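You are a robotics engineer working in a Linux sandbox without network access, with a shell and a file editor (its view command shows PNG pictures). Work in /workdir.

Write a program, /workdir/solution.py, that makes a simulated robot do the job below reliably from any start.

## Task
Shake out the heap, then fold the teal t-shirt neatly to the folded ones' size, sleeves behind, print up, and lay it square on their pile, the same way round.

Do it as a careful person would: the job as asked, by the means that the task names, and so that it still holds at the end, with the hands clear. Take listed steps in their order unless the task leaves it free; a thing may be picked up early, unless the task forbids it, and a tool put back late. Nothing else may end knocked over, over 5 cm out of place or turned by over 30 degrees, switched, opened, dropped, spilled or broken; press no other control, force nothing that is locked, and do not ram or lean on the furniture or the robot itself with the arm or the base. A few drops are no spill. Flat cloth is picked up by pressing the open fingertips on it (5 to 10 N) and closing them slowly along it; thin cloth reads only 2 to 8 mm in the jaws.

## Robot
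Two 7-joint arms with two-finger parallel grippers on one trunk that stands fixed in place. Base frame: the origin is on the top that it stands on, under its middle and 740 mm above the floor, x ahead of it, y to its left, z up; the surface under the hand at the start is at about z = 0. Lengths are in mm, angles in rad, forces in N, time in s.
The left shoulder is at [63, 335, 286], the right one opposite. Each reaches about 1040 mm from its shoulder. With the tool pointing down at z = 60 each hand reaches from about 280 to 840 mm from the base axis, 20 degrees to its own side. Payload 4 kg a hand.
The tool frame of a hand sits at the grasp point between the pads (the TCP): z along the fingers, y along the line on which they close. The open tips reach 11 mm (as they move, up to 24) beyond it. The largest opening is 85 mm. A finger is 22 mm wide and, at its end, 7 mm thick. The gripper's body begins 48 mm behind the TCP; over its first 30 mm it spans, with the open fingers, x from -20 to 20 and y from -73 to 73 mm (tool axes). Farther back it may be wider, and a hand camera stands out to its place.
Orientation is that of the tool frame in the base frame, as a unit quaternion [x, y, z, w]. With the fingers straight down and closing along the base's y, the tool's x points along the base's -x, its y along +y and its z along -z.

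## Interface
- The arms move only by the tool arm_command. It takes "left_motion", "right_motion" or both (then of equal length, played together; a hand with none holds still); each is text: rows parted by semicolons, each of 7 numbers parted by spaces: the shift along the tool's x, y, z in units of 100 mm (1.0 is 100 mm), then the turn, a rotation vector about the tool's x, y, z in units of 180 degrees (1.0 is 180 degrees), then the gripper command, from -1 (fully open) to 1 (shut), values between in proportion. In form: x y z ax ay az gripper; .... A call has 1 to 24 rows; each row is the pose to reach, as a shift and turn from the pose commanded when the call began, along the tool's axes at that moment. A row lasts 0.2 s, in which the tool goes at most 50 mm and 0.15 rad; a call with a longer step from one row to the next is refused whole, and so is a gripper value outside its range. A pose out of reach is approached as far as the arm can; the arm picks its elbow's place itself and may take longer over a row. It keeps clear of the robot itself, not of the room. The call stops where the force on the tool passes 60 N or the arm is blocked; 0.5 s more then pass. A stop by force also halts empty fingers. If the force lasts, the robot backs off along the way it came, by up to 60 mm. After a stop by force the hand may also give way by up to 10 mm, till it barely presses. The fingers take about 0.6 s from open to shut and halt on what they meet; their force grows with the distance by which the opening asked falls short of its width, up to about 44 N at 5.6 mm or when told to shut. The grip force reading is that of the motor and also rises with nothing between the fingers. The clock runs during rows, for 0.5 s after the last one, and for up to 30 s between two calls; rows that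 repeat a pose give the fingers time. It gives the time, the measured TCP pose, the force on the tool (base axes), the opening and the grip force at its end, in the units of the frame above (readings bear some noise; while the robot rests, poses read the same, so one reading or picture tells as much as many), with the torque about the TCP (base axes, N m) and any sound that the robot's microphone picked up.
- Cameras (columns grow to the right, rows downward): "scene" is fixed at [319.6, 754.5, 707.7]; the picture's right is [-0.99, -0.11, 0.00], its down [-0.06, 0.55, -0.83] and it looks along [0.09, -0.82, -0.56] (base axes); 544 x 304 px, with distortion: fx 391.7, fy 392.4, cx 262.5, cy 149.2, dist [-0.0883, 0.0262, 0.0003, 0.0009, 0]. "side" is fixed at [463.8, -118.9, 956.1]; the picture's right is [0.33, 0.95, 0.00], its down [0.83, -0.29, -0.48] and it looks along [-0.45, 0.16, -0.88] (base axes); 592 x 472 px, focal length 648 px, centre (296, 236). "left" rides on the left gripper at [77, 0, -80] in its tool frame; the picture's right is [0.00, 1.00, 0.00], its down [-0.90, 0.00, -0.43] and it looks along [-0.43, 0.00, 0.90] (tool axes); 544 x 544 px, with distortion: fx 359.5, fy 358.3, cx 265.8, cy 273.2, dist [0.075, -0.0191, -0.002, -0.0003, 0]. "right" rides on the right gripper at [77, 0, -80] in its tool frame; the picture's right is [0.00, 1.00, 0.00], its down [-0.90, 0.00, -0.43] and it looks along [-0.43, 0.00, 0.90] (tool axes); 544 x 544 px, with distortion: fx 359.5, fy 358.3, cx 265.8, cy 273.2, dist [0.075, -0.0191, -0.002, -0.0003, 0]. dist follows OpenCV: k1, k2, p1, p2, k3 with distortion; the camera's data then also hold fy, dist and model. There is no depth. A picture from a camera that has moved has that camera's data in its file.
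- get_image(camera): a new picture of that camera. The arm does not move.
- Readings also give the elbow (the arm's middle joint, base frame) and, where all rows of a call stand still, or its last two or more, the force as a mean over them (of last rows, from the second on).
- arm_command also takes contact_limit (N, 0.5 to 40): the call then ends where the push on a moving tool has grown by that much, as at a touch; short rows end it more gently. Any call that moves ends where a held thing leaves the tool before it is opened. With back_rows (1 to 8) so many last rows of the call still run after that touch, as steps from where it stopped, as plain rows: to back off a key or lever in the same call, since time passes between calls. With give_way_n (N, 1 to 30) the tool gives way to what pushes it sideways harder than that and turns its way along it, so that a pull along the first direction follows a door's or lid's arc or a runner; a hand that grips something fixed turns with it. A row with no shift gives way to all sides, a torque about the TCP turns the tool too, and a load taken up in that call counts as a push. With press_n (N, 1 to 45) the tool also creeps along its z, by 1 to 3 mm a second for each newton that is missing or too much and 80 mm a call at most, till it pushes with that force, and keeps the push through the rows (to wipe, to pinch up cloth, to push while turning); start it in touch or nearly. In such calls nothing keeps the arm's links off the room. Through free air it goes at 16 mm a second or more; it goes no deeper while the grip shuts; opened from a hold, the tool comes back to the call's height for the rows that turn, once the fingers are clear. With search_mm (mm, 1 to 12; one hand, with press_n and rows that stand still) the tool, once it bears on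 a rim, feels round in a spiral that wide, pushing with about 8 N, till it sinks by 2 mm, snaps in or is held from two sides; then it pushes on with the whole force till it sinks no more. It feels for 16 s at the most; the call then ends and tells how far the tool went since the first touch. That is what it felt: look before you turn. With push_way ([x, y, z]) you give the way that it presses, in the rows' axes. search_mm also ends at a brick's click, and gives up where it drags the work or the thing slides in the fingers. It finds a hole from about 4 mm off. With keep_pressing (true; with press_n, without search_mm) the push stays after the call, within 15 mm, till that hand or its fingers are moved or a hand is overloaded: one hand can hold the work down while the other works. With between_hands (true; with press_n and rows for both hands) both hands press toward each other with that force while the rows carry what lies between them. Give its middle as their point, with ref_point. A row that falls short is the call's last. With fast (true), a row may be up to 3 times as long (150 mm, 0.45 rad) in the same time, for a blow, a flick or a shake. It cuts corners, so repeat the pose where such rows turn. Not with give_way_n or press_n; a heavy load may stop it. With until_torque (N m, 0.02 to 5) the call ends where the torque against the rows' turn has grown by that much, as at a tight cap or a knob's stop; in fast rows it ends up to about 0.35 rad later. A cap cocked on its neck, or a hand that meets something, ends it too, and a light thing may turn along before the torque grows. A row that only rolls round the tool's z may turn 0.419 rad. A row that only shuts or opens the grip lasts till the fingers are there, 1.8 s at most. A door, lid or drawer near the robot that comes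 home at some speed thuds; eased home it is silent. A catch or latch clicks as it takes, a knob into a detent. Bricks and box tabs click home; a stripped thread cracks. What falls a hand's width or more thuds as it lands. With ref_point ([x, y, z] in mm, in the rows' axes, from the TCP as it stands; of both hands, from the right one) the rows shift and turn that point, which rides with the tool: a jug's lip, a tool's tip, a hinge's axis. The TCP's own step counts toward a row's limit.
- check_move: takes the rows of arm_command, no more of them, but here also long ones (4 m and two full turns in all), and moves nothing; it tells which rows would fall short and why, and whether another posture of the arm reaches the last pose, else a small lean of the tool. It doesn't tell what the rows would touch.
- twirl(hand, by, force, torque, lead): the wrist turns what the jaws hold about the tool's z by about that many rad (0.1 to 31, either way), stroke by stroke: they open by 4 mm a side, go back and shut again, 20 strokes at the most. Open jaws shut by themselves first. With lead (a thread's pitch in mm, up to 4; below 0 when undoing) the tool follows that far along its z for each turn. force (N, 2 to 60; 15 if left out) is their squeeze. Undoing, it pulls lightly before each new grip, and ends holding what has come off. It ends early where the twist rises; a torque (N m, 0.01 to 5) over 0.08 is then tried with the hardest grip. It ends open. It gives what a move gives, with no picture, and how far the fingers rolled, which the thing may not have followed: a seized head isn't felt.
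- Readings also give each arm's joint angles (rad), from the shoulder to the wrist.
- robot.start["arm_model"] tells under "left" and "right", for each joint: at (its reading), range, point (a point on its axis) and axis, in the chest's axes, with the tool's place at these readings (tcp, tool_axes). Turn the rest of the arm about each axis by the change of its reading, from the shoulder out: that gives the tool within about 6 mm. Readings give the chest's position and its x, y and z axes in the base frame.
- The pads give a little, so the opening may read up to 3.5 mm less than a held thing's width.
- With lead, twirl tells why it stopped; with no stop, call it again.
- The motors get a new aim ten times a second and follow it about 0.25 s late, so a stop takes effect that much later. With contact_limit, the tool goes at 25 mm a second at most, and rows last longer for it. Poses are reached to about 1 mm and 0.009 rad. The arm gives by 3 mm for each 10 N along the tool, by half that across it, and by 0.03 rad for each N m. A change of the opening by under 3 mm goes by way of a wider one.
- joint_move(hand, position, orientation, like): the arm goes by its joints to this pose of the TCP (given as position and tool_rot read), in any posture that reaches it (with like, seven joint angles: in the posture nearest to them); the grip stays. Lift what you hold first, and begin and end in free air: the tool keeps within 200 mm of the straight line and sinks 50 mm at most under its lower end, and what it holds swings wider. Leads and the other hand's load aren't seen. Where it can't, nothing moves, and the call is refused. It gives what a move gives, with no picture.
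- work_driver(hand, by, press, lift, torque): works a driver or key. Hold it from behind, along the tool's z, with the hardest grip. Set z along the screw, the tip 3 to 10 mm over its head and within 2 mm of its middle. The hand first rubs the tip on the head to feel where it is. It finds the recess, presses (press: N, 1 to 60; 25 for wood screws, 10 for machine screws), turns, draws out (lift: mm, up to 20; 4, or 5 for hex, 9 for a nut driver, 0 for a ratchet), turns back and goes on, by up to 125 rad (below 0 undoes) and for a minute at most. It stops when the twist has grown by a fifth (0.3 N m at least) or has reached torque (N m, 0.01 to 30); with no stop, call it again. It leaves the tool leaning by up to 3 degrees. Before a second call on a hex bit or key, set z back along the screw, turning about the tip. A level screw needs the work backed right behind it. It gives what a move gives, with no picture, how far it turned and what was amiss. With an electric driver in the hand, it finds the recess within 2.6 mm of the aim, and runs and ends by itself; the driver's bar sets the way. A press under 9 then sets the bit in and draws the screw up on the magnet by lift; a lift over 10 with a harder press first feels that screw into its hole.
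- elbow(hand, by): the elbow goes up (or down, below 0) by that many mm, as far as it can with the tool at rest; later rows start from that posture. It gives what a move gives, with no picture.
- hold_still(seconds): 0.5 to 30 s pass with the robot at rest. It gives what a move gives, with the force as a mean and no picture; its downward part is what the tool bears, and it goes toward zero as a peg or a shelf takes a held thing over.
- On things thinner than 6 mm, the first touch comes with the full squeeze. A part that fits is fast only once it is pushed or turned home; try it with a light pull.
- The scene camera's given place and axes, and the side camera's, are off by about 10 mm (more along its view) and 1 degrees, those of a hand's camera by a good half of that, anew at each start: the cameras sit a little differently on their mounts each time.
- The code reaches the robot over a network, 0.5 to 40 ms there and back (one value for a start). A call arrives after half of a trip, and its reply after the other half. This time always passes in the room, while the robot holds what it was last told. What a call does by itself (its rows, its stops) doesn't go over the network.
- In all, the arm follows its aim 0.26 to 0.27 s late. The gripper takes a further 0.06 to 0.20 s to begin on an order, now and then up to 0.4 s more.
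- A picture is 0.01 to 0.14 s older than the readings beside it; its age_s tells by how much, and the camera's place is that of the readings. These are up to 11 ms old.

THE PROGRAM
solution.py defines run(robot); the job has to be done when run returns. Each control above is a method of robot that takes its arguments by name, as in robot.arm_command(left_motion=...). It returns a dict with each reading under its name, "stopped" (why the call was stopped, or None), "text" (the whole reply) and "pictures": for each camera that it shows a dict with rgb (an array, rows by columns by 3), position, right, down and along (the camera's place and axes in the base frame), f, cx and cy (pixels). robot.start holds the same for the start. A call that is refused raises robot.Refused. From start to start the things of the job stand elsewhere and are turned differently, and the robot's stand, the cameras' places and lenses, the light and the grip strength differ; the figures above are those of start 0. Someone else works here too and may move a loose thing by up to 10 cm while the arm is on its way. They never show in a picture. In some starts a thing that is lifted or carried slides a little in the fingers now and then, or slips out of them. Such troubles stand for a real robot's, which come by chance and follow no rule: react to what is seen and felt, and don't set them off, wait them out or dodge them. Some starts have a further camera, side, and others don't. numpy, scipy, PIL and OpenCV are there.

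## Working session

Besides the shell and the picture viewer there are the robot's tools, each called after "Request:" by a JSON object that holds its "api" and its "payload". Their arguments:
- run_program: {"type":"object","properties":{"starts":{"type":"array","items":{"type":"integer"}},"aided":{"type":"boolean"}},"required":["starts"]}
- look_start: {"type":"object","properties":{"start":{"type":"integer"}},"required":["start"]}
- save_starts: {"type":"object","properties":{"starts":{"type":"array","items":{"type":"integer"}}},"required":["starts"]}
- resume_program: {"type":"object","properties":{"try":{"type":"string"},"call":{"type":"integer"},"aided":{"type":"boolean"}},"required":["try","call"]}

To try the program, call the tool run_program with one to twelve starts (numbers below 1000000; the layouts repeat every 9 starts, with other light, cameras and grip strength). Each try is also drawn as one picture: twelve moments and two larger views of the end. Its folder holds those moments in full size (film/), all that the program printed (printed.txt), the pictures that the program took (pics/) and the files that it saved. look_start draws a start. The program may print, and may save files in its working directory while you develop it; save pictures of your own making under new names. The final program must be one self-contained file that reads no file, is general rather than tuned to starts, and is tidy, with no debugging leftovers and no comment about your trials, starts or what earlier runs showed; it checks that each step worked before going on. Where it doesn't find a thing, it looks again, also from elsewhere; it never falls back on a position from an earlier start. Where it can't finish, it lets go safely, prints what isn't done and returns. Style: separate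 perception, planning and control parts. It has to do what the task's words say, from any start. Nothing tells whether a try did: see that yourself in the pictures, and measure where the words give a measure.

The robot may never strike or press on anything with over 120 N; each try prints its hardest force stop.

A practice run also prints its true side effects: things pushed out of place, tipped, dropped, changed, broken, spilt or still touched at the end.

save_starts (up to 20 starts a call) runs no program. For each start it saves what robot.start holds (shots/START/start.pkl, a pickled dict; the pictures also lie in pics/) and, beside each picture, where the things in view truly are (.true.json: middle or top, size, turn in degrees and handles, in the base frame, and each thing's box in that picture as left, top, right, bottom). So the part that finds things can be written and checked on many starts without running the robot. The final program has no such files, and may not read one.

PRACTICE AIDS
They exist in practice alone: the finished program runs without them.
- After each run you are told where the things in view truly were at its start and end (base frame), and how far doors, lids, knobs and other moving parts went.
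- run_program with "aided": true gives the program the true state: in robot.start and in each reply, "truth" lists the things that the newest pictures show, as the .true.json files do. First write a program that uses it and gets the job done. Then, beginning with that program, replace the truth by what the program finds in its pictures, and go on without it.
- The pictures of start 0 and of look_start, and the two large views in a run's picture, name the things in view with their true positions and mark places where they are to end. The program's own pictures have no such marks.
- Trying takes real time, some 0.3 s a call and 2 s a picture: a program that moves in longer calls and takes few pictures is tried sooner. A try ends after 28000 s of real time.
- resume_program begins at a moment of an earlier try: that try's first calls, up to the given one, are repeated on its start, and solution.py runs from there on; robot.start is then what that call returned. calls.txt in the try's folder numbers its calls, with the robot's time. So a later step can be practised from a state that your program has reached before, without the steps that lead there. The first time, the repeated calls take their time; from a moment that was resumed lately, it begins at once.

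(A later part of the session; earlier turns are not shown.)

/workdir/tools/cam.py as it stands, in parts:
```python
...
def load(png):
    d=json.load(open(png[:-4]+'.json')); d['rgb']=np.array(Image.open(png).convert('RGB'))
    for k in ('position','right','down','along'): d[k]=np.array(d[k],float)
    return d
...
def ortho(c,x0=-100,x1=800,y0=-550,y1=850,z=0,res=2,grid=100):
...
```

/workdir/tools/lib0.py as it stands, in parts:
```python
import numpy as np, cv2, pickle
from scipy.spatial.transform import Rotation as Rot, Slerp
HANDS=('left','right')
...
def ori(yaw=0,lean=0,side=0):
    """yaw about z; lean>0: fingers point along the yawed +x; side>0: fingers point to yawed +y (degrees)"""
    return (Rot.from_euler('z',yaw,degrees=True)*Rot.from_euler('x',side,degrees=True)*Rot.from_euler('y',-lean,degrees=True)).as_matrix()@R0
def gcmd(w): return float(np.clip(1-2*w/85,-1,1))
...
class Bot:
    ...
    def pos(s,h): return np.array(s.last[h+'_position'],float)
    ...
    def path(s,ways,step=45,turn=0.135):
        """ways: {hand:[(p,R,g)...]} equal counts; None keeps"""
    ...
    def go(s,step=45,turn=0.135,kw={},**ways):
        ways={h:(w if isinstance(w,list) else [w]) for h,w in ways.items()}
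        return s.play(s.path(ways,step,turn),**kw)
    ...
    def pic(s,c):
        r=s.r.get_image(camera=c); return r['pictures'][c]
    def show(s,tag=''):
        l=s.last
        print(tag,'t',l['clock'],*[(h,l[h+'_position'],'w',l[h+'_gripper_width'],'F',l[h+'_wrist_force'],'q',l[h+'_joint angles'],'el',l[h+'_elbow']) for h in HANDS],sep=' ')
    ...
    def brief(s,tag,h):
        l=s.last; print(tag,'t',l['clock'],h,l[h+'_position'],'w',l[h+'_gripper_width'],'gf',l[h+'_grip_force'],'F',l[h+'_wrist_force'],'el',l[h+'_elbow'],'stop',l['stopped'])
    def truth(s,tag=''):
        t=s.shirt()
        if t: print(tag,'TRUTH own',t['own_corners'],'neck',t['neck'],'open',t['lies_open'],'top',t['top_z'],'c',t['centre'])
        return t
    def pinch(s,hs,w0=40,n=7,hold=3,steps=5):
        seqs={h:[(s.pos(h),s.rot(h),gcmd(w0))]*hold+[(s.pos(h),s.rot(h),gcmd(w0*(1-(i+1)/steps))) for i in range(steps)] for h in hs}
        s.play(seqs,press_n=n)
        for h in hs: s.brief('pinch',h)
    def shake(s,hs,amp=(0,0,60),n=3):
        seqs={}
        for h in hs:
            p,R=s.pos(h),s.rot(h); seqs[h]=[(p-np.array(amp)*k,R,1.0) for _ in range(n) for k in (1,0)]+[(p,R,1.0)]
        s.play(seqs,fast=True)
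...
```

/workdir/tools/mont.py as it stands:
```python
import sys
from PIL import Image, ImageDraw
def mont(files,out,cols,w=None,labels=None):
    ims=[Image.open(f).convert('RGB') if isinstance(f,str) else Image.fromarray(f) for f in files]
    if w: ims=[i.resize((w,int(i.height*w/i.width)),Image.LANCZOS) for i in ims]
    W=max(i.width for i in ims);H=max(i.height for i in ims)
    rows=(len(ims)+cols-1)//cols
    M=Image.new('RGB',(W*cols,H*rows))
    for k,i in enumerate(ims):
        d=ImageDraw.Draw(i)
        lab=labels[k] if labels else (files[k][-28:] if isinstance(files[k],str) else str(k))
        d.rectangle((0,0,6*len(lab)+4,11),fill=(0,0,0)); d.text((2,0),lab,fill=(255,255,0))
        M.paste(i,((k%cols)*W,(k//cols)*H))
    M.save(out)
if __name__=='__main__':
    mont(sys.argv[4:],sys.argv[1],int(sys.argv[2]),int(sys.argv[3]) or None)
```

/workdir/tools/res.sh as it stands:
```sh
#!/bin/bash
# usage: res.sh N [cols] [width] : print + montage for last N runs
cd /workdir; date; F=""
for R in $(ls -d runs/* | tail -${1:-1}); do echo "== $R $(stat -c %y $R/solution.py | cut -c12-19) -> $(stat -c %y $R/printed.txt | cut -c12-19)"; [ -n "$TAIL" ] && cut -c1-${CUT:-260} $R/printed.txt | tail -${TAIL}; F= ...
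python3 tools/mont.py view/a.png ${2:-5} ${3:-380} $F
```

Request:
{"api": "run_program", "payload": {"starts": [0,3,5,2], "aided": true}}

```text
start 0: the program ran to its end; ended at 69 s after 26 calls; force stops 0; side effects: none; picture: runs/005_start0/film.png
truly, at the start (base frame, mm): teal t-shirt middle [204.0, 22.0, 32.0], its own corners (two of the hem, then the upper outer ends) [[200.0, 101.0, 1.0], [209.0, 29.0, 1.0], [106.0, -27.0, 1.0], [281.0, 77.0, 1.0]], the middle of its top edge [182.0, -62.0, 5.0], 20% lying open; shirt basket middle [361.0, -305.0, 25.0], turned 178.0 degrees
truly, at the end (base frame, mm): teal t-shirt middle [544.0, 107.0, 12.0], its own corners (two of the hem, then the upper outer ends) [[387.0, 128.0, 3.0], [512.0, -98.0, 2.0], [591.0, -48.0, 11.0], [582.0, 326.0, 9.0]], the middle of its top edge [534.0, 132.0, 2.0], 43% lying open; folded yellow t-shirt middle [174.0, 534.0, 31.0], turned -70.0 degrees; folded pink t-shirt middle [172.0, 540.0, 10.0], turned -73.0 degrees
 TRUTH own [[200.0, 101.0, 1.0], [209.0, 29.0, 1.0], [106.0, -27.0, 1.0], [281.0, 77.0, 1.0]] neck [182.0, -62.0, 5.0] open 0.2 top 111.0 c [204.0, 22.0, 32.0]
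jm t 16.4 right [399.7, -179.9, 280.1] w 85.2 gf 0.1 F [-0.1, 0.2, -0.3] el [130.8, -296.5, 701.7] stop None
pinch t 21.2 left [288.5, 80.5, 29.0] w 2.0 gf 44.5 F [-1.2, -0.7, 7.0] el [230.1, 165.6, 635.1] stop None
hang TRUTH own [[498.0, 119.0, 268.0], [375.0, 109.0, 106.0], [435.0, 136.0, 119.0], [452.0, 133.0, 536.0]] neck [467.0, 60.0, 308.0] open 0.11 top 548.0 c [440.0, 119.0, 318.0]
look t 35.9 right [219.8, 129.8, 480.3] w 85.2 gf 0.1 F [0.2, 0.8, -0.5] el [50.9, -170.2, 676.1] stop None
line TRUTH own [[392.0, 220.0, 1.0], [338.0, 18.0, 2.0], [406.0, 40.0, 3.0], [408.0, 412.0, 17.0]] neck [440.0, 204.0, 5.0] open 0.36 top 45.0 c [384.0, 201.0, 17.0]
pinch t 48.5 right [405.7, 54.7, 30.9] w 7.2 gf 12.7 F [0.6, -0.2, 7.0] el [236.7, -78.1, 574.4] stop None
two TRUTH own [[387.0, 129.0, 237.0], [402.0, -86.0, 386.0], [416.0, -44.0, 437.0], [407.0, 318.0, 435.0]] neck [456.0, 124.0, 299.0] open 0.25 top 466.0 c [402.0, 102.0, 392.0]
358.03329319590046 [-0.3, -1.1, 0.0] [0.5, 1.3, -0.9]
370.03329319590046 [0.1, -2.6, -0.7] [0.0, 2.0, -0.9]
382.03329319590046 [-0.6, -3.6, 0.1] [0.0, 3.7, -0.5]
taut TRUTH own [[383.0, 124.0, 256.0], [399.0, -99.0, 384.0], [416.0, -60.0, 439.0], [406.0, 332.0, 434.0]] neck [456.0, 125.0, 314.0] open 0.25 top 467.0 c [402.0, 100.0, 402.0]
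shaken TRUTH own [[375.0, 128.0, 253.0], [398.0, -100.0, 384.0], [417.0, -59.0, 438.0], [405.0, 333.0, 435.0]] neck [452.0, 127.0, 311.0] open 0.25 top 467.0 c [402.0, 101.0, 401.0]
x0 t 59.2 right [171.3, -61.3, 401.5] w 6.5 gf 11.3 F [0.9, 3.7, 0.4] el [56.6, -355.5, 705.4] stop None
x0 TRUTH own [[102.0, 124.0, 198.0], [147.0, -96.0, 322.0], [174.0, -61.0, 367.0], [161.0, 334.0, 363.0]] neck [188.0, 124.0, 240.0] open 0.25 top 393.0 c [154.0, 100.0, 336.0]
laid TRUTH own [[388.0, 129.0, 3.0], [517.0, -102.0, 2.0], [588.0, -58.0, 6.0], [579.0, 330.0, 8.0]] neck [532.0, 128.0, 2.0] open 0.42 top 38.0 c [544.0, 103.0, 12.0]
end TRUTH own [[387.0, 128.0, 3.0], [512.0, -98.0, 2.0], [591.0, -48.0, 11.0], [582.0, 326.0, 9.0]] neck [534.0, 132.0, 2.0] open 0.43 top 38.0 c [544.0, 107.0, 12.0]

start 3: the program ran to its end; ended at 67 s after 27 calls; force stops 0; side effects: none; picture: runs/005_start3/film.png
truly, at the start (base frame, mm): teal t-shirt middle [186.0, 28.0, 32.0], its own corners (two of the hem, then the upper outer ends) [[190.0, -51.0, 1.0], [181.0, 21.0, 1.0], [284.0, 77.0, 1.0], [109.0, -27.0, 1.0]], the middle of its top edge [208.0, 112.0, 5.0], 20% lying open; shirt basket middle [342.0, -280.0, 25.0], turned 168.0 degrees
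truly, at the end (base frame, mm): teal t-shirt middle [511.0, 70.0, 6.0], its own corners (two of the hem, then the upper outer ends) [[319.0, -90.0, 3.0], [318.0, 231.0, 9.0], [585.0, 289.0, 5.0], [588.0, -104.0, 1.0]], the middle of its top edge [509.0, 84.0, 8.0], 68% lying open; folded yellow t-shirt middle [128.0, 533.0, 31.0], turned -70.0 degrees; folded pink t-shirt middle [126.0, 537.0, 10.0], turned -73.0 degrees
 TRUTH own [[190.0, -51.0, 1.0], [181.0, 21.0, 1.0], [284.0, 77.0, 1.0], [109.0, -27.0, 1.0]] neck [208.0, 112.0, 5.0] open 0.2 top 111.0 c [186.0, 28.0, 32.0]
jm t 17.0 right [400.3, -179.8, 280.2] w 85.1 gf 0.0 F [-1.4, -0.3, -0.5] el [131.2, -298.8, 701.2] stop None
pinch t 21.3 left [287.0, 68.5, 26.1] w 2.6 gf 43.7 F [0.8, 0.0, 7.7] el [231.6, 160.2, 628.9] stop None
hang TRUTH own [[398.0, 95.0, 59.0], [476.0, 132.0, 215.0], [437.0, 123.0, 537.0], [480.0, 122.0, 85.0]] neck [404.0, 69.0, 319.0] open 0.1 top 555.0 c [443.0, 120.0, 277.0]
look t 36.1 right [219.2, 130.2, 480.1] w 85.1 gf 0.0 F [-0.8, -1.0, 0.4] el [44.9, -167.5, 674.6] stop None
line TRUTH own [[403.0, 12.0, 2.0], [448.0, 94.0, 16.0], [394.0, 402.0, 40.0], [457.0, 46.0, 1.0]] neck [342.0, 188.0, 23.0] open 0.31 top 60.0 c [402.0, 163.0, 19.0]
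pinch t 47.8 right [458.3, 60.1, 30.9] w 6.4 gf 4.3 F [-0.3, -1.8, 6.5] el [267.1, -74.5, 551.3] stop None
two TRUTH own [[381.0, -77.0, 173.0], [400.0, 226.0, 139.0], [399.0, 301.0, 450.0], [439.0, -52.0, 380.0]] neck [365.0, 95.0, 370.0] open 0.19 top 471.0 c [406.0, 91.0, 349.0]
355.6766212589969 [0.3, -0.8, 0.2] [-0.3, 0.9, -0.1]
367.6766212589969 [0.4, -1.3, -0.8] [-0.6, 2.1, 0.1]
379.6766212589969 [-0.2, -4.1, 0.6] [0.9, 2.4, -0.4]
391.6766212589969 [-0.2, -3.9, -1.0] [-0.6, 4.5, 0.0]
taut TRUTH own [[395.0, -64.0, 168.0], [403.0, 237.0, 165.0], [399.0, 324.0, 449.0], [436.0, -76.0, 377.0]] neck [354.0, 94.0, 413.0] open 0.2 top 470.0 c [404.0, 89.0, 363.0]
shaken TRUTH own [[388.0, -66.0, 169.0], [402.0, 236.0, 165.0], [399.0, 322.0, 449.0], [436.0, -81.0, 379.0]] neck [353.0, 92.0, 412.0] open 0.2 top 470.0 c [403.0, 87.0, 363.0]
x0 t 58.0 right [171.1, -64.4, 399.1] w 3.6 gf 44.8 F [-0.1, 6.4, -0.7] el [56.2, -356.3, 705.4] stop None
x0 TRUTH own [[118.0, -57.0, 101.0], [135.0, 244.0, 101.0], [163.0, 329.0, 382.0], [174.0, -82.0, 299.0]] neck [110.0, 96.0, 365.0] open 0.21 top 402.0 c [154.0, 92.0, 295.0]
laid TRUTH own [[322.0, -87.0, 4.0], [307.0, 230.0, 9.0], [576.0, 324.0, 11.0], [588.0, -87.0, 1.0]] neck [522.0, 94.0, 21.0] open 0.68 top 38.0 c [508.0, 83.0, 7.0]
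end TRUTH own [[319.0, -90.0, 3.0], [318.0, 231.0, 9.0], [585.0, 289.0, 5.0], [588.0, -104.0, 1.0]] neck [509.0, 84.0, 8.0] open 0.68 top 31.0 c [511.0, 70.0, 6.0]

start 5: the program ran to its end; ended at 62 s after 26 calls; force stops 0; side effects: none; picture: runs/005_start5/film.png
truly, at the start (base frame, mm): teal t-shirt middle [186.0, 28.0, 32.0], its own corners (two of the hem, then the upper outer ends) [[190.0, -51.0, 1.0], [181.0, 21.0, 1.0], [284.0, 78.0, 1.0], [109.0, -27.0, 1.0]], the middle of its top edge [208.0, 112.0, 5.0], 20% lying open; shirt basket middle [379.0, -313.0, 25.0], turned -176.0 degrees
truly, at the end (base frame, mm): teal t-shirt middle [352.0, 62.0, 9.0], its own corners (two of the hem, then the upper outer ends) [[575.0, -44.0, 2.0], [515.0, 261.0, 2.0], [289.0, 253.0, 7.0], [331.0, -88.0, 1.0]], the middle of its top edge [194.0, 27.0, 2.0], 76% lying open; folded yellow t-shirt middle [117.0, 516.0, 31.0], turned -77.0 degrees; folded pink t-shirt middle [116.0, 525.0, 10.0], turned -79.0 degrees; shirt basket middle [379.0, -313.0, 25.0], turned -176.0 degrees
 TRUTH own [[190.0, -51.0, 1.0], [181.0, 21.0, 1.0], [284.0, 78.0, 1.0], [109.0, -27.0, 1.0]] neck [208.0, 112.0, 5.0] open 0.2 top 111.0 c [186.0, 28.0, 32.0]
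jm t 15.6 right [399.9, -180.0, 279.8] w 85.2 gf 0.2 F [-0.3, -0.5, -0.1] el [132.6, -294.8, 699.4] stop None
pinch t 20.5 left [286.0, 68.8, 26.2] w 2.9 gf 23.9 F [-1.0, 0.5, 8.9] el [231.0, 160.4, 631.1] stop None
hang TRUTH own [[393.0, 108.0, 61.0], [466.0, 104.0, 213.0], [437.0, 123.0, 538.0], [481.0, 114.0, 86.0]] neck [394.0, 79.0, 319.0] open 0.09 top 558.0 c [443.0, 121.0, 279.0]
look t 35.3 right [219.8, 130.6, 480.0] w 85.2 gf 0.0 F [0.1, 0.5, -1.2] el [51.6, -168.0, 675.9] stop None
line TRUTH own [[359.0, 26.0, 2.0], [441.0, 93.0, 15.0], [390.0, 401.0, 39.0], [453.0, 58.0, 1.0]] neck [353.0, 182.0, 30.0] open 0.28 top 61.0 c [404.0, 161.0, 19.0]
pinch t 43.1 right [455.7, 73.3, 31.4] w 4.4 gf 23.7 F [-0.3, -0.4, 6.5] el [262.8, -72.1, 545.2] stop None
two TRUTH own [[426.0, -59.0, 141.0], [391.0, 240.0, 137.0], [398.0, 295.0, 447.0], [436.0, -71.0, 365.0]] neck [345.0, 77.0, 401.0] open 0.21 top 464.0 c [410.0, 88.0, 342.0]
343.1988526550175 [0.5, -0.5, 0.1] [-0.1, 1.2, -1.4]
355.1988526550175 [0.0, -2.0, 0.7] [0.9, 2.3, -0.9]
367.1988526550175 [0.1, -4.0, -0.4] [-0.1, 3.2, -0.9]
taut TRUTH own [[428.0, -45.0, 144.0], [402.0, 249.0, 160.0], [398.0, 313.0, 449.0], [437.0, -82.0, 366.0]] neck [362.0, 72.0, 486.0] open 0.19 top 507.0 c [413.0, 87.0, 357.0]
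shaken TRUTH own [[424.0, -43.0, 143.0], [408.0, 251.0, 160.0], [401.0, 314.0, 451.0], [437.0, -82.0, 365.0]] neck [365.0, 73.0, 488.0] open 0.18 top 509.0 c [415.0, 88.0, 357.0]
x0 t 52.5 right [609.0, -52.7, 399.6] w 4.4 gf 23.7 F [-0.4, 4.8, -0.6] el [133.3, -222.2, 685.2] stop None
x0 TRUTH own [[679.0, -51.0, 84.0], [657.0, 245.0, 92.0], [614.0, 313.0, 376.0], [662.0, -82.0, 306.0]] neck [566.0, 72.0, 396.0] open 0.26 top 418.0 c [640.0, 85.0, 291.0]
laid TRUTH own [[563.0, -44.0, 2.0], [534.0, 260.0, 2.0], [300.0, 316.0, 97.0], [332.0, -79.0, 1.0]] neck [282.0, 68.0, 131.0] open 0.63 top 144.0 c [365.0, 89.0, 39.0]
end TRUTH own [[575.0, -44.0, 2.0], [515.0, 261.0, 2.0], [289.0, 253.0, 7.0], [331.0, -88.0, 1.0]] neck [194.0, 27.0, 2.0] open 0.76 top 55.0 c [352.0, 62.0, 9.0]

start 2: the program ran to its end; ended at 64 s after 24 calls; force stops 0; side effects: none; picture: runs/005_start2/film.png
truly, at the start (base frame, mm): teal t-shirt middle [204.0, 22.0, 32.0], its own corners (two of the hem, then the upper outer ends) [[200.0, 101.0, 1.0], [209.0, 29.0, 1.0], [106.0, -27.0, 1.0], [281.0, 77.0, 1.0]], the middle of its top edge [182.0, -62.0, 5.0], 20% lying open; shirt basket middle [372.0, -285.0, 25.0], turned 166.0 degrees
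truly, at the end (base frame, mm): teal t-shirt middle [309.0, 20.0, 17.0], its own corners (two of the hem, then the upper outer ends) [[444.0, 87.0, 2.0], [408.0, -60.0, 2.0], [392.0, -95.0, 3.0], [299.0, 230.0, 11.0]], the middle of its top edge [270.0, -3.0, 52.0], 37% lying open; folded yellow t-shirt middle [185.0, 536.0, 31.0], turned -63.0 degrees; folded pink t-shirt middle [181.0, 534.0, 10.0], turned -65.0 degrees; shirt basket middle [372.0, -285.0, 25.0], turned 166.0 degrees
 TRUTH own [[200.0, 101.0, 1.0], [209.0, 29.0, 1.0], [106.0, -27.0, 1.0], [281.0, 77.0, 1.0]] neck [182.0, -62.0, 5.0] open 0.2 top 111.0 c [204.0, 22.0, 32.0]
jm t 14.8 right [400.2, -179.7, 280.4] w 84.9 gf 0.1 F [-0.7, 0.6, 0.1] el [130.4, -296.4, 700.2] stop None
pinch t 19.2 left [292.3, 83.5, 28.9] w 2.2 gf 30.1 F [-0.9, 0.3, 5.6] el [232.6, 168.5, 635.8] stop None
hang TRUTH own [[449.0, 129.0, 202.0], [374.0, 112.0, 48.0], [465.0, 102.0, 71.0], [454.0, 117.0, 530.0]] neck [442.0, 41.0, 299.0] open 0.12 top 550.0 c [446.0, 109.0, 268.0]
look t 34.0 right [219.9, 130.7, 479.5] w 84.9 gf 0.0 F [-0.6, 0.0, 1.1] el [47.1, -167.4, 673.7] stop None
line TRUTH own [[425.0, 86.0, 25.0], [379.0, 44.0, 2.0], [469.0, 104.0, 1.0], [419.0, 396.0, 26.0]] neck [463.0, 148.0, 40.0] open 0.38 top 71.0 c [425.0, 150.0, 18.0]
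pinch t 46.0 right [472.5, 118.9, 32.2] w 6.4 gf 5.5 F [-0.2, -0.6, 7.0] el [274.4, -54.0, 519.9] stop None
two TRUTH own [[387.0, 76.0, 200.0], [384.0, -55.0, 233.0], [444.0, -61.0, 302.0], [430.0, 269.0, 431.0]] neck [412.0, 7.0, 444.0] open 0.21 top 484.0 c [411.0, 42.0, 377.0]
301.63641000399105 [-0.2, -2.4, 0.8] [1.0, 3.1, -0.4]
taut TRUTH own [[379.0, 85.0, 206.0], [379.0, -60.0, 232.0], [436.0, -67.0, 299.0], [426.0, 272.0, 436.0]] neck [408.0, 0.0, 444.0] open 0.21 top 483.0 c [406.0, 40.0, 380.0]
shaken TRUTH own [[383.0, 95.0, 209.0], [379.0, -44.0, 228.0], [422.0, -63.0, 291.0], [428.0, 276.0, 438.0]] neck [403.0, 0.0, 444.0] open 0.2 top 483.0 c [402.0, 42.0, 380.0]
x0 t 54.1 right [615.5, -22.1, 404.0] w 3.8 gf 29.7 F [-0.4, 2.3, -0.2] el [145.4, -204.1, 676.7] stop None
x0 TRUTH own [[645.0, 84.0, 138.0], [646.0, -48.0, 165.0], [664.0, -63.0, 236.0], [640.0, 271.0, 375.0]] neck [632.0, -1.0, 383.0] open 0.19 top 421.0 c [638.0, 39.0, 316.0]
laid TRUTH own [[451.0, 80.0, 2.0], [409.0, -60.0, 2.0], [393.0, -94.0, 6.0], [313.0, 269.0, 63.0]] neck [283.0, 2.0, 66.0] open 0.34 top 103.0 c [318.0, 32.0, 35.0]
end TRUTH own [[444.0, 87.0, 2.0], [408.0, -60.0, 2.0], [392.0, -95.0, 3.0], [299.0, 230.0, 11.0]] neck [270.0, -3.0, 52.0] open 0.37 top 82.0 c [309.0, 20.0, 17.0]
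```

```bash
cd /workdir; tools/res.sh 4 5 380
```

```text
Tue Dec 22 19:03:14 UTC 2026
== runs/005_start0 18:56:36 -> 19:02:56
== runs/005_start2 18:56:36 -> 19:02:34
== runs/005_start3 18:56:35 -> 19:02:35
== runs/005_start5 18:56:35 -> 19:01:52
```

View /workdir/view/a.png

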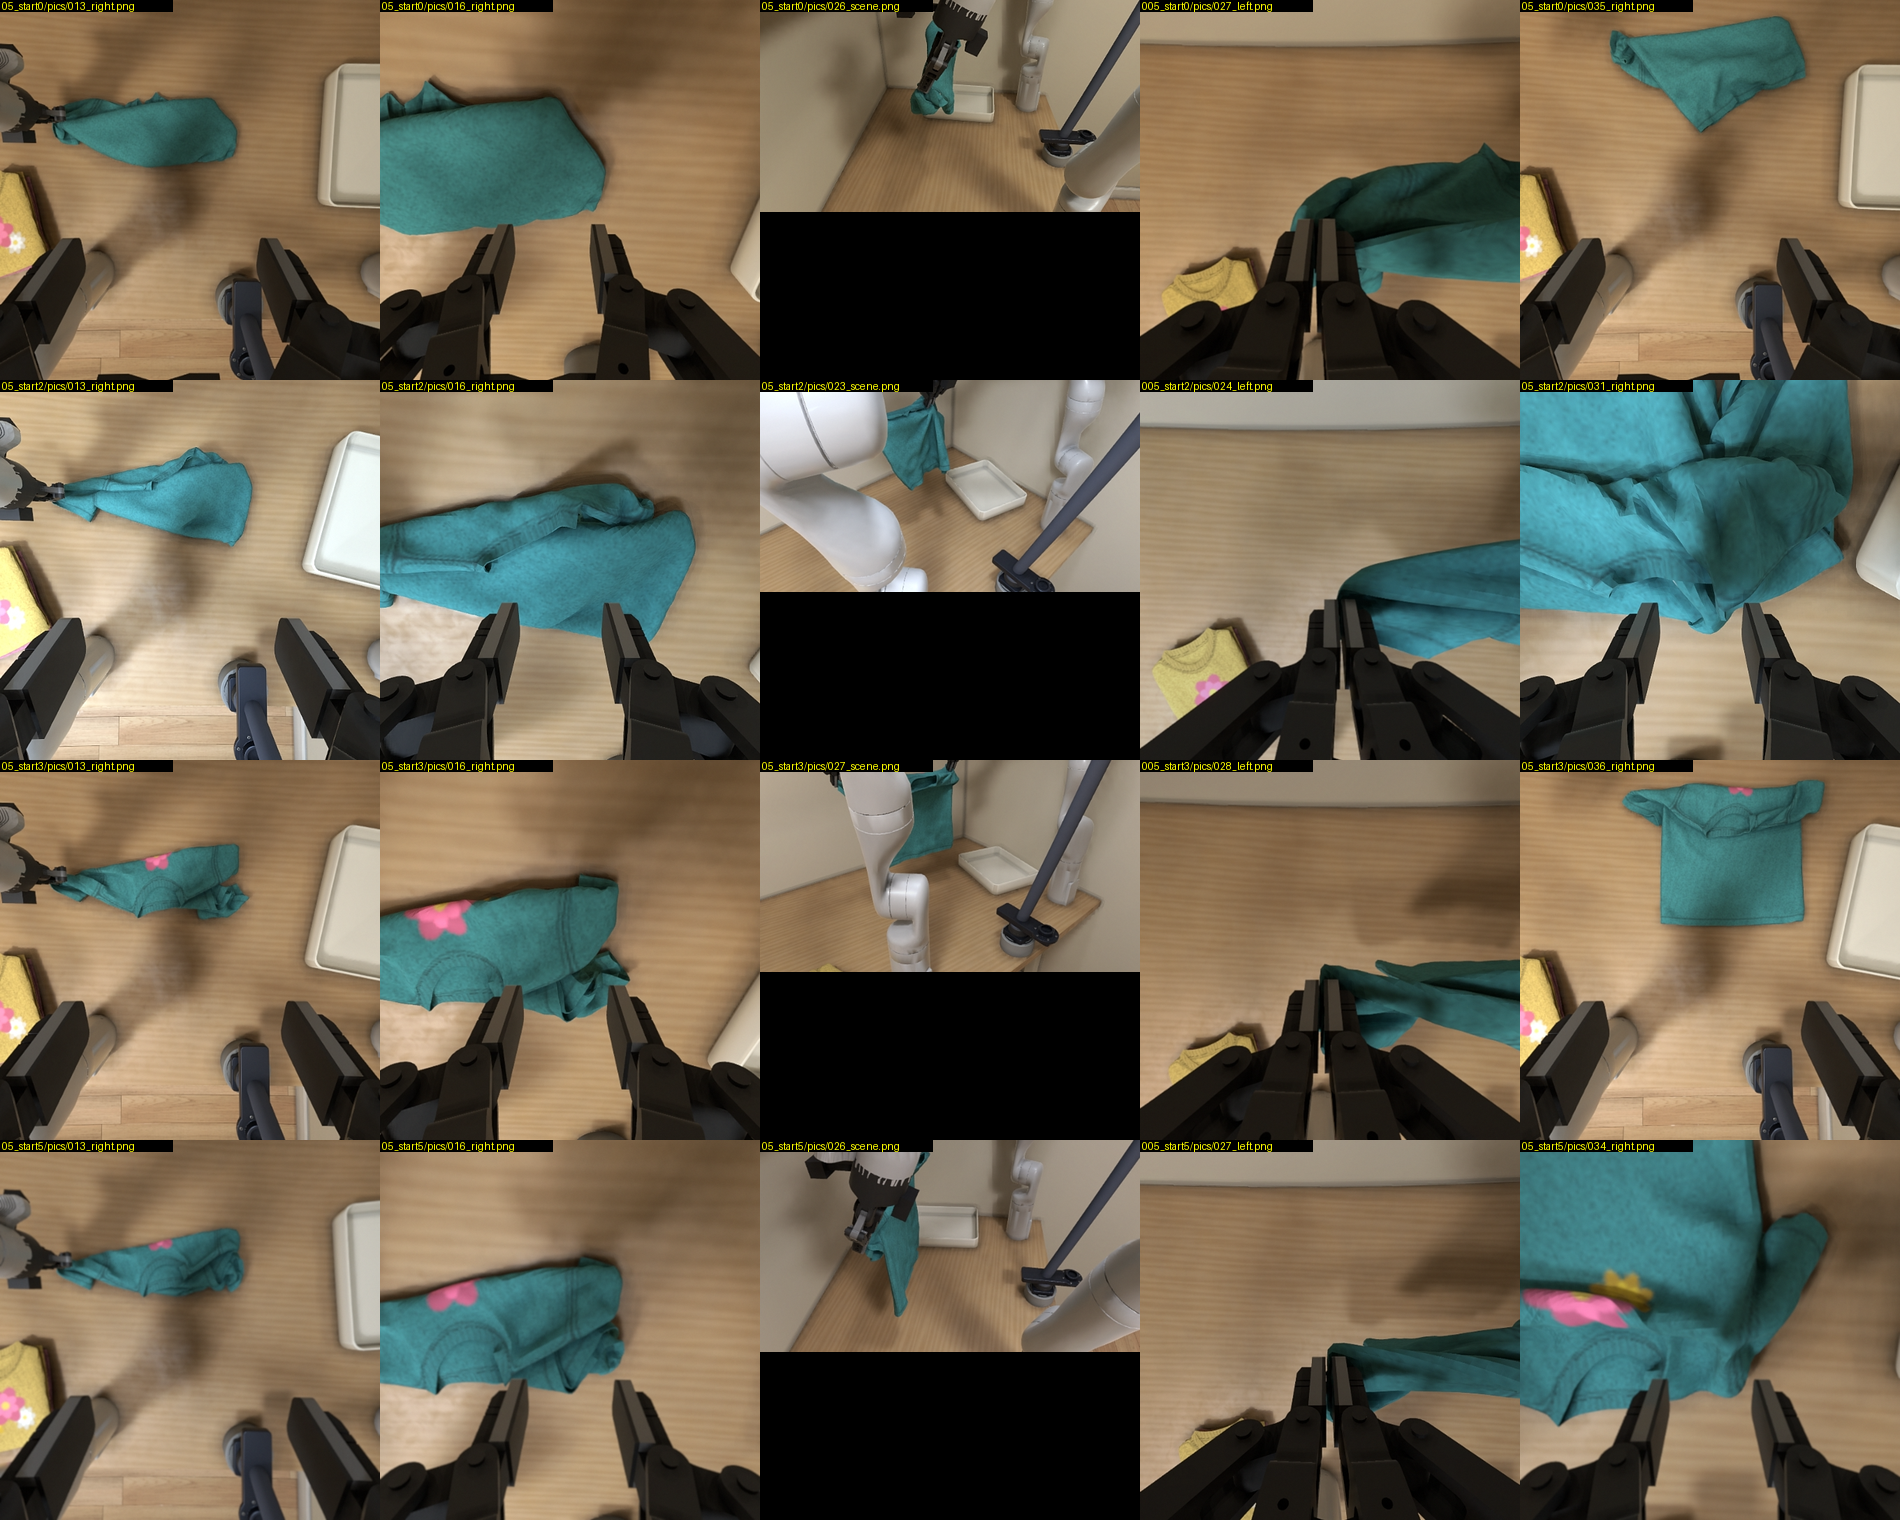

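```bash
cd /workdir
python3 - <<'E'
s=open('/workdir/tools/lib0.py').read()
s=s.replace("import numpy as np, cv2, pickle","import numpy as np, cv2, pickle, time\nT0=time.time()\ndef print(*a,sep=' '):\n    open('log.txt','a').write('%4d '%(time.time()-T0)+sep.join(str(np.round(v,1)) if isinstance(v,(np.ndarray,float)) else str(v) for v in a)+'\\n')")
s+='''
    def err(s,tag,**t):
        for h,p in t.items():
            e=np.linalg.norm(s.pos(h)-p)
            if e>5: print('MISS',tag,h,e)
def yawfor(u,mid=-180):
    a=np.degrees(np.arctan2(u[1],u[0]))+90
    return (a-mid+90)%180-90+mid
'''
open('/workdir/tools/lib0.py','w').write(s)
E
tail -4 runs/005_start3/calls.txt; tail -8 runs/005_start5/calls.txt
cat > exp1.py <<'E'
def run(robot):
    b=Bot(robot); b.pic('right'); t=b.truth() or None
    own=np.array([[319.0, -90.0], [318.0, 231.0]])
    gr=own[0]+[14,12]; gl=own[1]+[14,-12]
    b.go(right=[((*gr,150),ori(-180),gcmd(30))],left=[((*gl,150),ori(-180),gcmd(30))]); b.pic('left')
    b.go(right=((*gr,31),),left=((*gl,31),)); b.pinch(HANDS,w0=30); b.pic('left'); b.pic('right')
    d=gl[1]-gr[1]; c=110
    b.go(right=[((400,c-d/2,200),),((450,c-d/2,480),ori(-180,-30))],left=[((400,c+d/2,200),),((450,c+d/2,480),ori(-180,-30))]); b.truth('up'); b.show()
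    b.shake(HANDS,(0,0,60),2); b.truth('shaken'); b.pic('scene')
    b.go(right=((650,c-d/2,420),ori(-180,-45)),left=((650,c+d/2,420),ori(-180,-45))); b.truth('x0'); b.show()
    b.go(right=[((470,c-d/2,170),ori(-180,-10)),((330,c-d/2,45),ori(-180,10)),((270,c-d/2,32),ori(-180,20))],left=[((470,c+d/2,170),ori(-180,-10)),((330,c+d/2,45),ori(-180,10)),((270,c+d/2,32),ori(-180,20))],step=35); b.truth('laid'); b.show()
    b.go(right=[((270,c-d/2,34),None,gcmd(35))],left=[((270,c+d/2,34),None,gcmd(35))]); b.brief('open','left')
    b.go(right=[((270,c-d/2,150),None),((270,110,440),ori(-180,-25),-1)],left=[((300,c+d/2,150),ori(-180)),((400,560,250),ori(-180,0))]); b.show()
    b.pic('right'); b.truth('end')
    b.go(right=((380,110,220),ori(-180,-25))); b.pic('right')
    b.go(right=((270,110,220),ori(-180,-25))); b.pic('right')
E
cat tools/lib0.py exp1.py > solution.py
```

```text
24 61.2 s arm_command
25 62.8 s arm_command
26 66.5 s arm_command
27 66.5 s get_image
19 49.0 s get_image
20 49.0 s get_image
21 50.9 s arm_command
22 52.5 s arm_command
23 59.1 s arm_command
24 60.8 s arm_command
25 62.3 s arm_command
26 62.3 s get_image
```

Request:
{"api": "resume_program", "payload": {"try": "005_start3", "call": 27, "aided": true}}

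```text
start 3: the program ran to its end; ended at 102 s after 19 calls; force stops 0; side effects: none; picture: runs/006_start3/film.png
truly, at the start (base frame, mm): teal t-shirt middle [186.0, 28.0, 32.0], its own corners (two of the hem, then the upper outer ends) [[190.0, -51.0, 1.0], [181.0, 21.0, 1.0], [284.0, 77.0, 1.0], [109.0, -27.0, 1.0]], the middle of its top edge [208.0, 112.0, 5.0], 20% lying open; shirt basket middle [342.0, -280.0, 25.0], turned 168.0 degrees
truly, at the end (base frame, mm): teal t-shirt middle [468.0, 108.0, 5.0], its own corners (two of the hem, then the upper outer ends) [[246.0, -53.0, 3.0], [247.0, 260.0, 16.0], [549.0, 276.0, 7.0], [563.0, -68.0, 1.0]], the middle of its top edge [663.0, 114.0, 5.0], 92% lying open; folded yellow t-shirt middle [128.0, 533.0, 31.0], turned -70.0 degrees; shirt basket middle [342.0, -280.0, 25.0], turned 168.0 degrees
```

```bash
cd /workdir; R=$(ls -d runs/* | tail -1); ls $R $R/pics; cut -c1-330 $R/log.txt
```

```text
runs/006_start3:
calls.txt
film
film.png
log.txt
pics
printed.txt
solution.py

runs/006_start3/pics:
037_right.json
037_right.png
038_right.json
038_right.png
040_left.json
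040_left.png
044_left.json
044_left.png
045_right.json
045_right.png
048_scene.json
048_scene.png
055_right.json
055_right.png
057_right.json
057_right.png
059_right.json
059_right.png
 302  TRUTH own [[319.0, -90.0, 3.0], [318.0, 231.0, 9.0], [585.0, 289.0, 5.0], [588.0, -104.0, 1.0]] neck [509.0, 84.0, 8.0] open 0.7 top 31.0 c [511.0, 70.0, 6.0]
 378 pinch t 83.4 left [333.7, 217.4, 26.2] w 2.3 gf 44.4 F [1.3, -1.4, 4.5] el [262.9, 227.7, 640.9] stop None
 378 pinch t 83.4 right [332.9, -75.0, 26.2] w 6.4 gf 7.0 F [-0.5, 1.6, 6.4] el [217.4, -133.7, 624.1] stop None
 397 up TRUTH own [[451.0, -39.0, 449.0], [448.0, 258.0, 458.0], [460.0, 300.0, 159.0], [462.0, -76.0, 152.0]] neck [490.0, 113.0, 84.0] open 0.2 top 476.0 c [486.0, 109.0, 275.0]
 397  t 86.5 ('left', [450.2, 257.0, 478.6], 'w', 2.3, 'F', [-0.3, -1.0, -0.3], 'q', [0.586, -0.164, 0.223, 1.587, 0.23, 1.227, -0.382], 'el', [6.3, 370.7, 700.9]) ('right', [450.1, -37.4, 476.8], 'w', 3.5, 'F', [0.0, 1.0, 0.1], 'q', [1.225, 0.161, 0.419, 1.279, 0.321, 1.368, -0.834], 'el', [88.4, -265.1, 700.5])
 403 shaken TRUTH own [[451.0, -41.0, 449.0], [446.0, 258.0, 458.0], [442.0, 281.0, 158.0], [454.0, -60.0, 148.0]] neck [491.0, 112.0, 81.0] open 0.2 top 476.0 c [480.0, 107.0, 274.0]
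 411 x0 TRUTH own [[658.0, -37.0, 394.0], [652.0, 261.0, 398.0], [684.0, 268.0, 101.0], [685.0, -46.0, 98.0]] neck [748.0, 109.0, 36.0] open 0.2 top 424.0 c [707.0, 108.0, 225.0]
 411  t 89.6 ('left', [649.5, 259.9, 418.4], 'w', 2.3, 'F', [-0.5, -2.0, 0.7], 'q', [0.487, 0.166, 0.365, 1.616, 0.082, 0.597, -0.197], 'el', [129.1, 304.2, 703.6]) ('right', [649.9, -36.6, 420.0], 'w', 3.5, 'F', [0.5, 1.9, -0.6], 'q', [1.011, 0.415, 0.548, 1.304, 0.253, 0.813, -0.682], 'el', [159.2, -187.0, 668.9])
 430 laid TRUTH own [[250.0, -37.0, 12.0], [252.0, 258.0, 22.0], [550.0, 276.0, 7.0], [563.0, -68.0, 1.0]] neck [664.0, 114.0, 5.0] open 0.9 top 34.0 c [468.0, 109.0, 5.0]
 430  t 93.5 ('left', [269.9, 257.8, 33.1], 'w', 2.3, 'F', [0.8, -1.7, -0.1], 'q', [0.337, 0.623, 0.154, 2.267, -0.267, 0.623, 0.047], 'el', [292.4, 252.8, 625.8]) ('right', [269.8, -36.4, 31.1], 'w', 3.5, 'F', [-0.1, 1.9, 0.4], 'q', [0.784, 0.731, 0.052, 1.916, -0.379, 0.792, -0.435], 'el', [264.1, -137.2, 594.3])
 437 open t 95.6 left [269.6, 258.5, 33.5] w 35.3 gf 0.1 F [-0.9, -0.5, -0.1] el [292.4, 252.8, 625.8] stop None
 440  t 99.1 ('left', [399.1, 558.8, 251.1], 'w', 35.3, 'F', [-0.8, -0.5, 0.3], 'q', [-0.15, 0.316, 0.597, 1.716, -0.194, 1.166, 0.805], 'el', [188.2, 358.8, 684.9]) ('right', [271.9, 110.7, 440.1], 'w', 85.4, 'F', [0.0, 0.2, -0.3], 'q', [1.44, 0.33, 0.089, 1.122, 0.396, 1.593, -1.333], 'el', [84.2, -192.8, 680.3])
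 443 end TRUTH own [[246.0, -53.0, 3.0], [247.0, 260.0, 16.0], [549.0, 276.0, 7.0], [563.0, -68.0, 1.0]] neck [663.0, 114.0, 5.0] open 0.9 top 34.0 c [468.0, 108.0, 5.0]
```

```bash
cd /workdir; ls runs; R=runs/006_start3; python3 tools/mont.py view/a.png 3 0 $R/pics/044_left.png $R/pics/045_right.png $R/pics/048_scene.png $R/pics/055_right.png $R/pics/057_right.png $R/pics/059_right.png; cat $R/calls.txt | tail -20
```

```text
002_start0
003_start0
004_start0
004_start3
005_start0
005_start2
005_start3
005_start5
006_start3
27 66.5 s get_image
28 66.5 s get_image
29 69.7 s arm_command
30 69.7 s get_image
31 70.9 s arm_command
32 83.4 s arm_command
33 83.5 s get_image
34 83.5 s get_image
35 86.5 s arm_command
36 88.0 s arm_command
37 88.0 s get_image
38 89.6 s arm_command
39 93.5 s arm_command
40 95.6 s arm_command
41 99.1 s arm_command
42 99.1 s get_image
43 100.9 s arm_command
44 100.9 s get_image
45 102.3 s arm_command
46 102.3 s get_image
```

View /workdir/view/a.png

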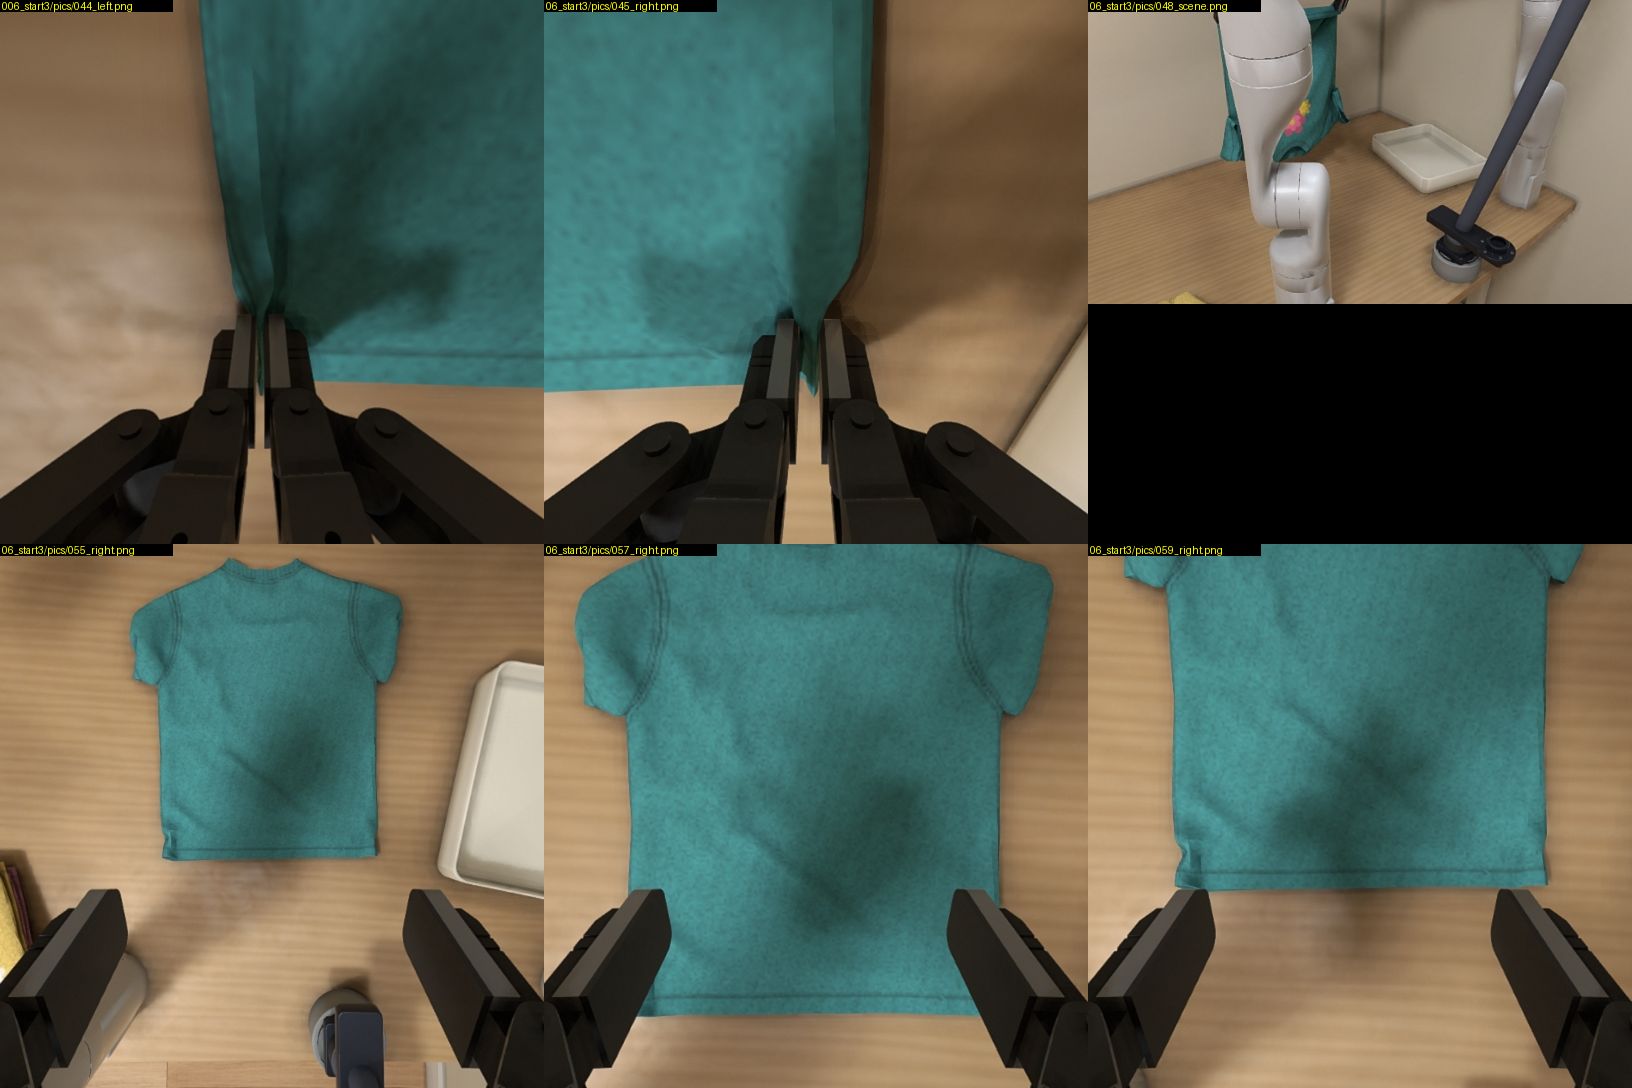

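```bash
cd /workdir
cat > /tmp/a.py <<'E'
import sys; sys.path.insert(0,'tools')
from cam import *; from mont import mont
ims=[ortho(load(f),200,720,-170,390,res=.7,grid=50) for f in ['runs/006_start3/pics/055_right.png','runs/005_start3/pics/036_right.png']]
mont(ims,'view/a.png',2)
E
python3 /tmp/a.py
```

```text
(no output)
```

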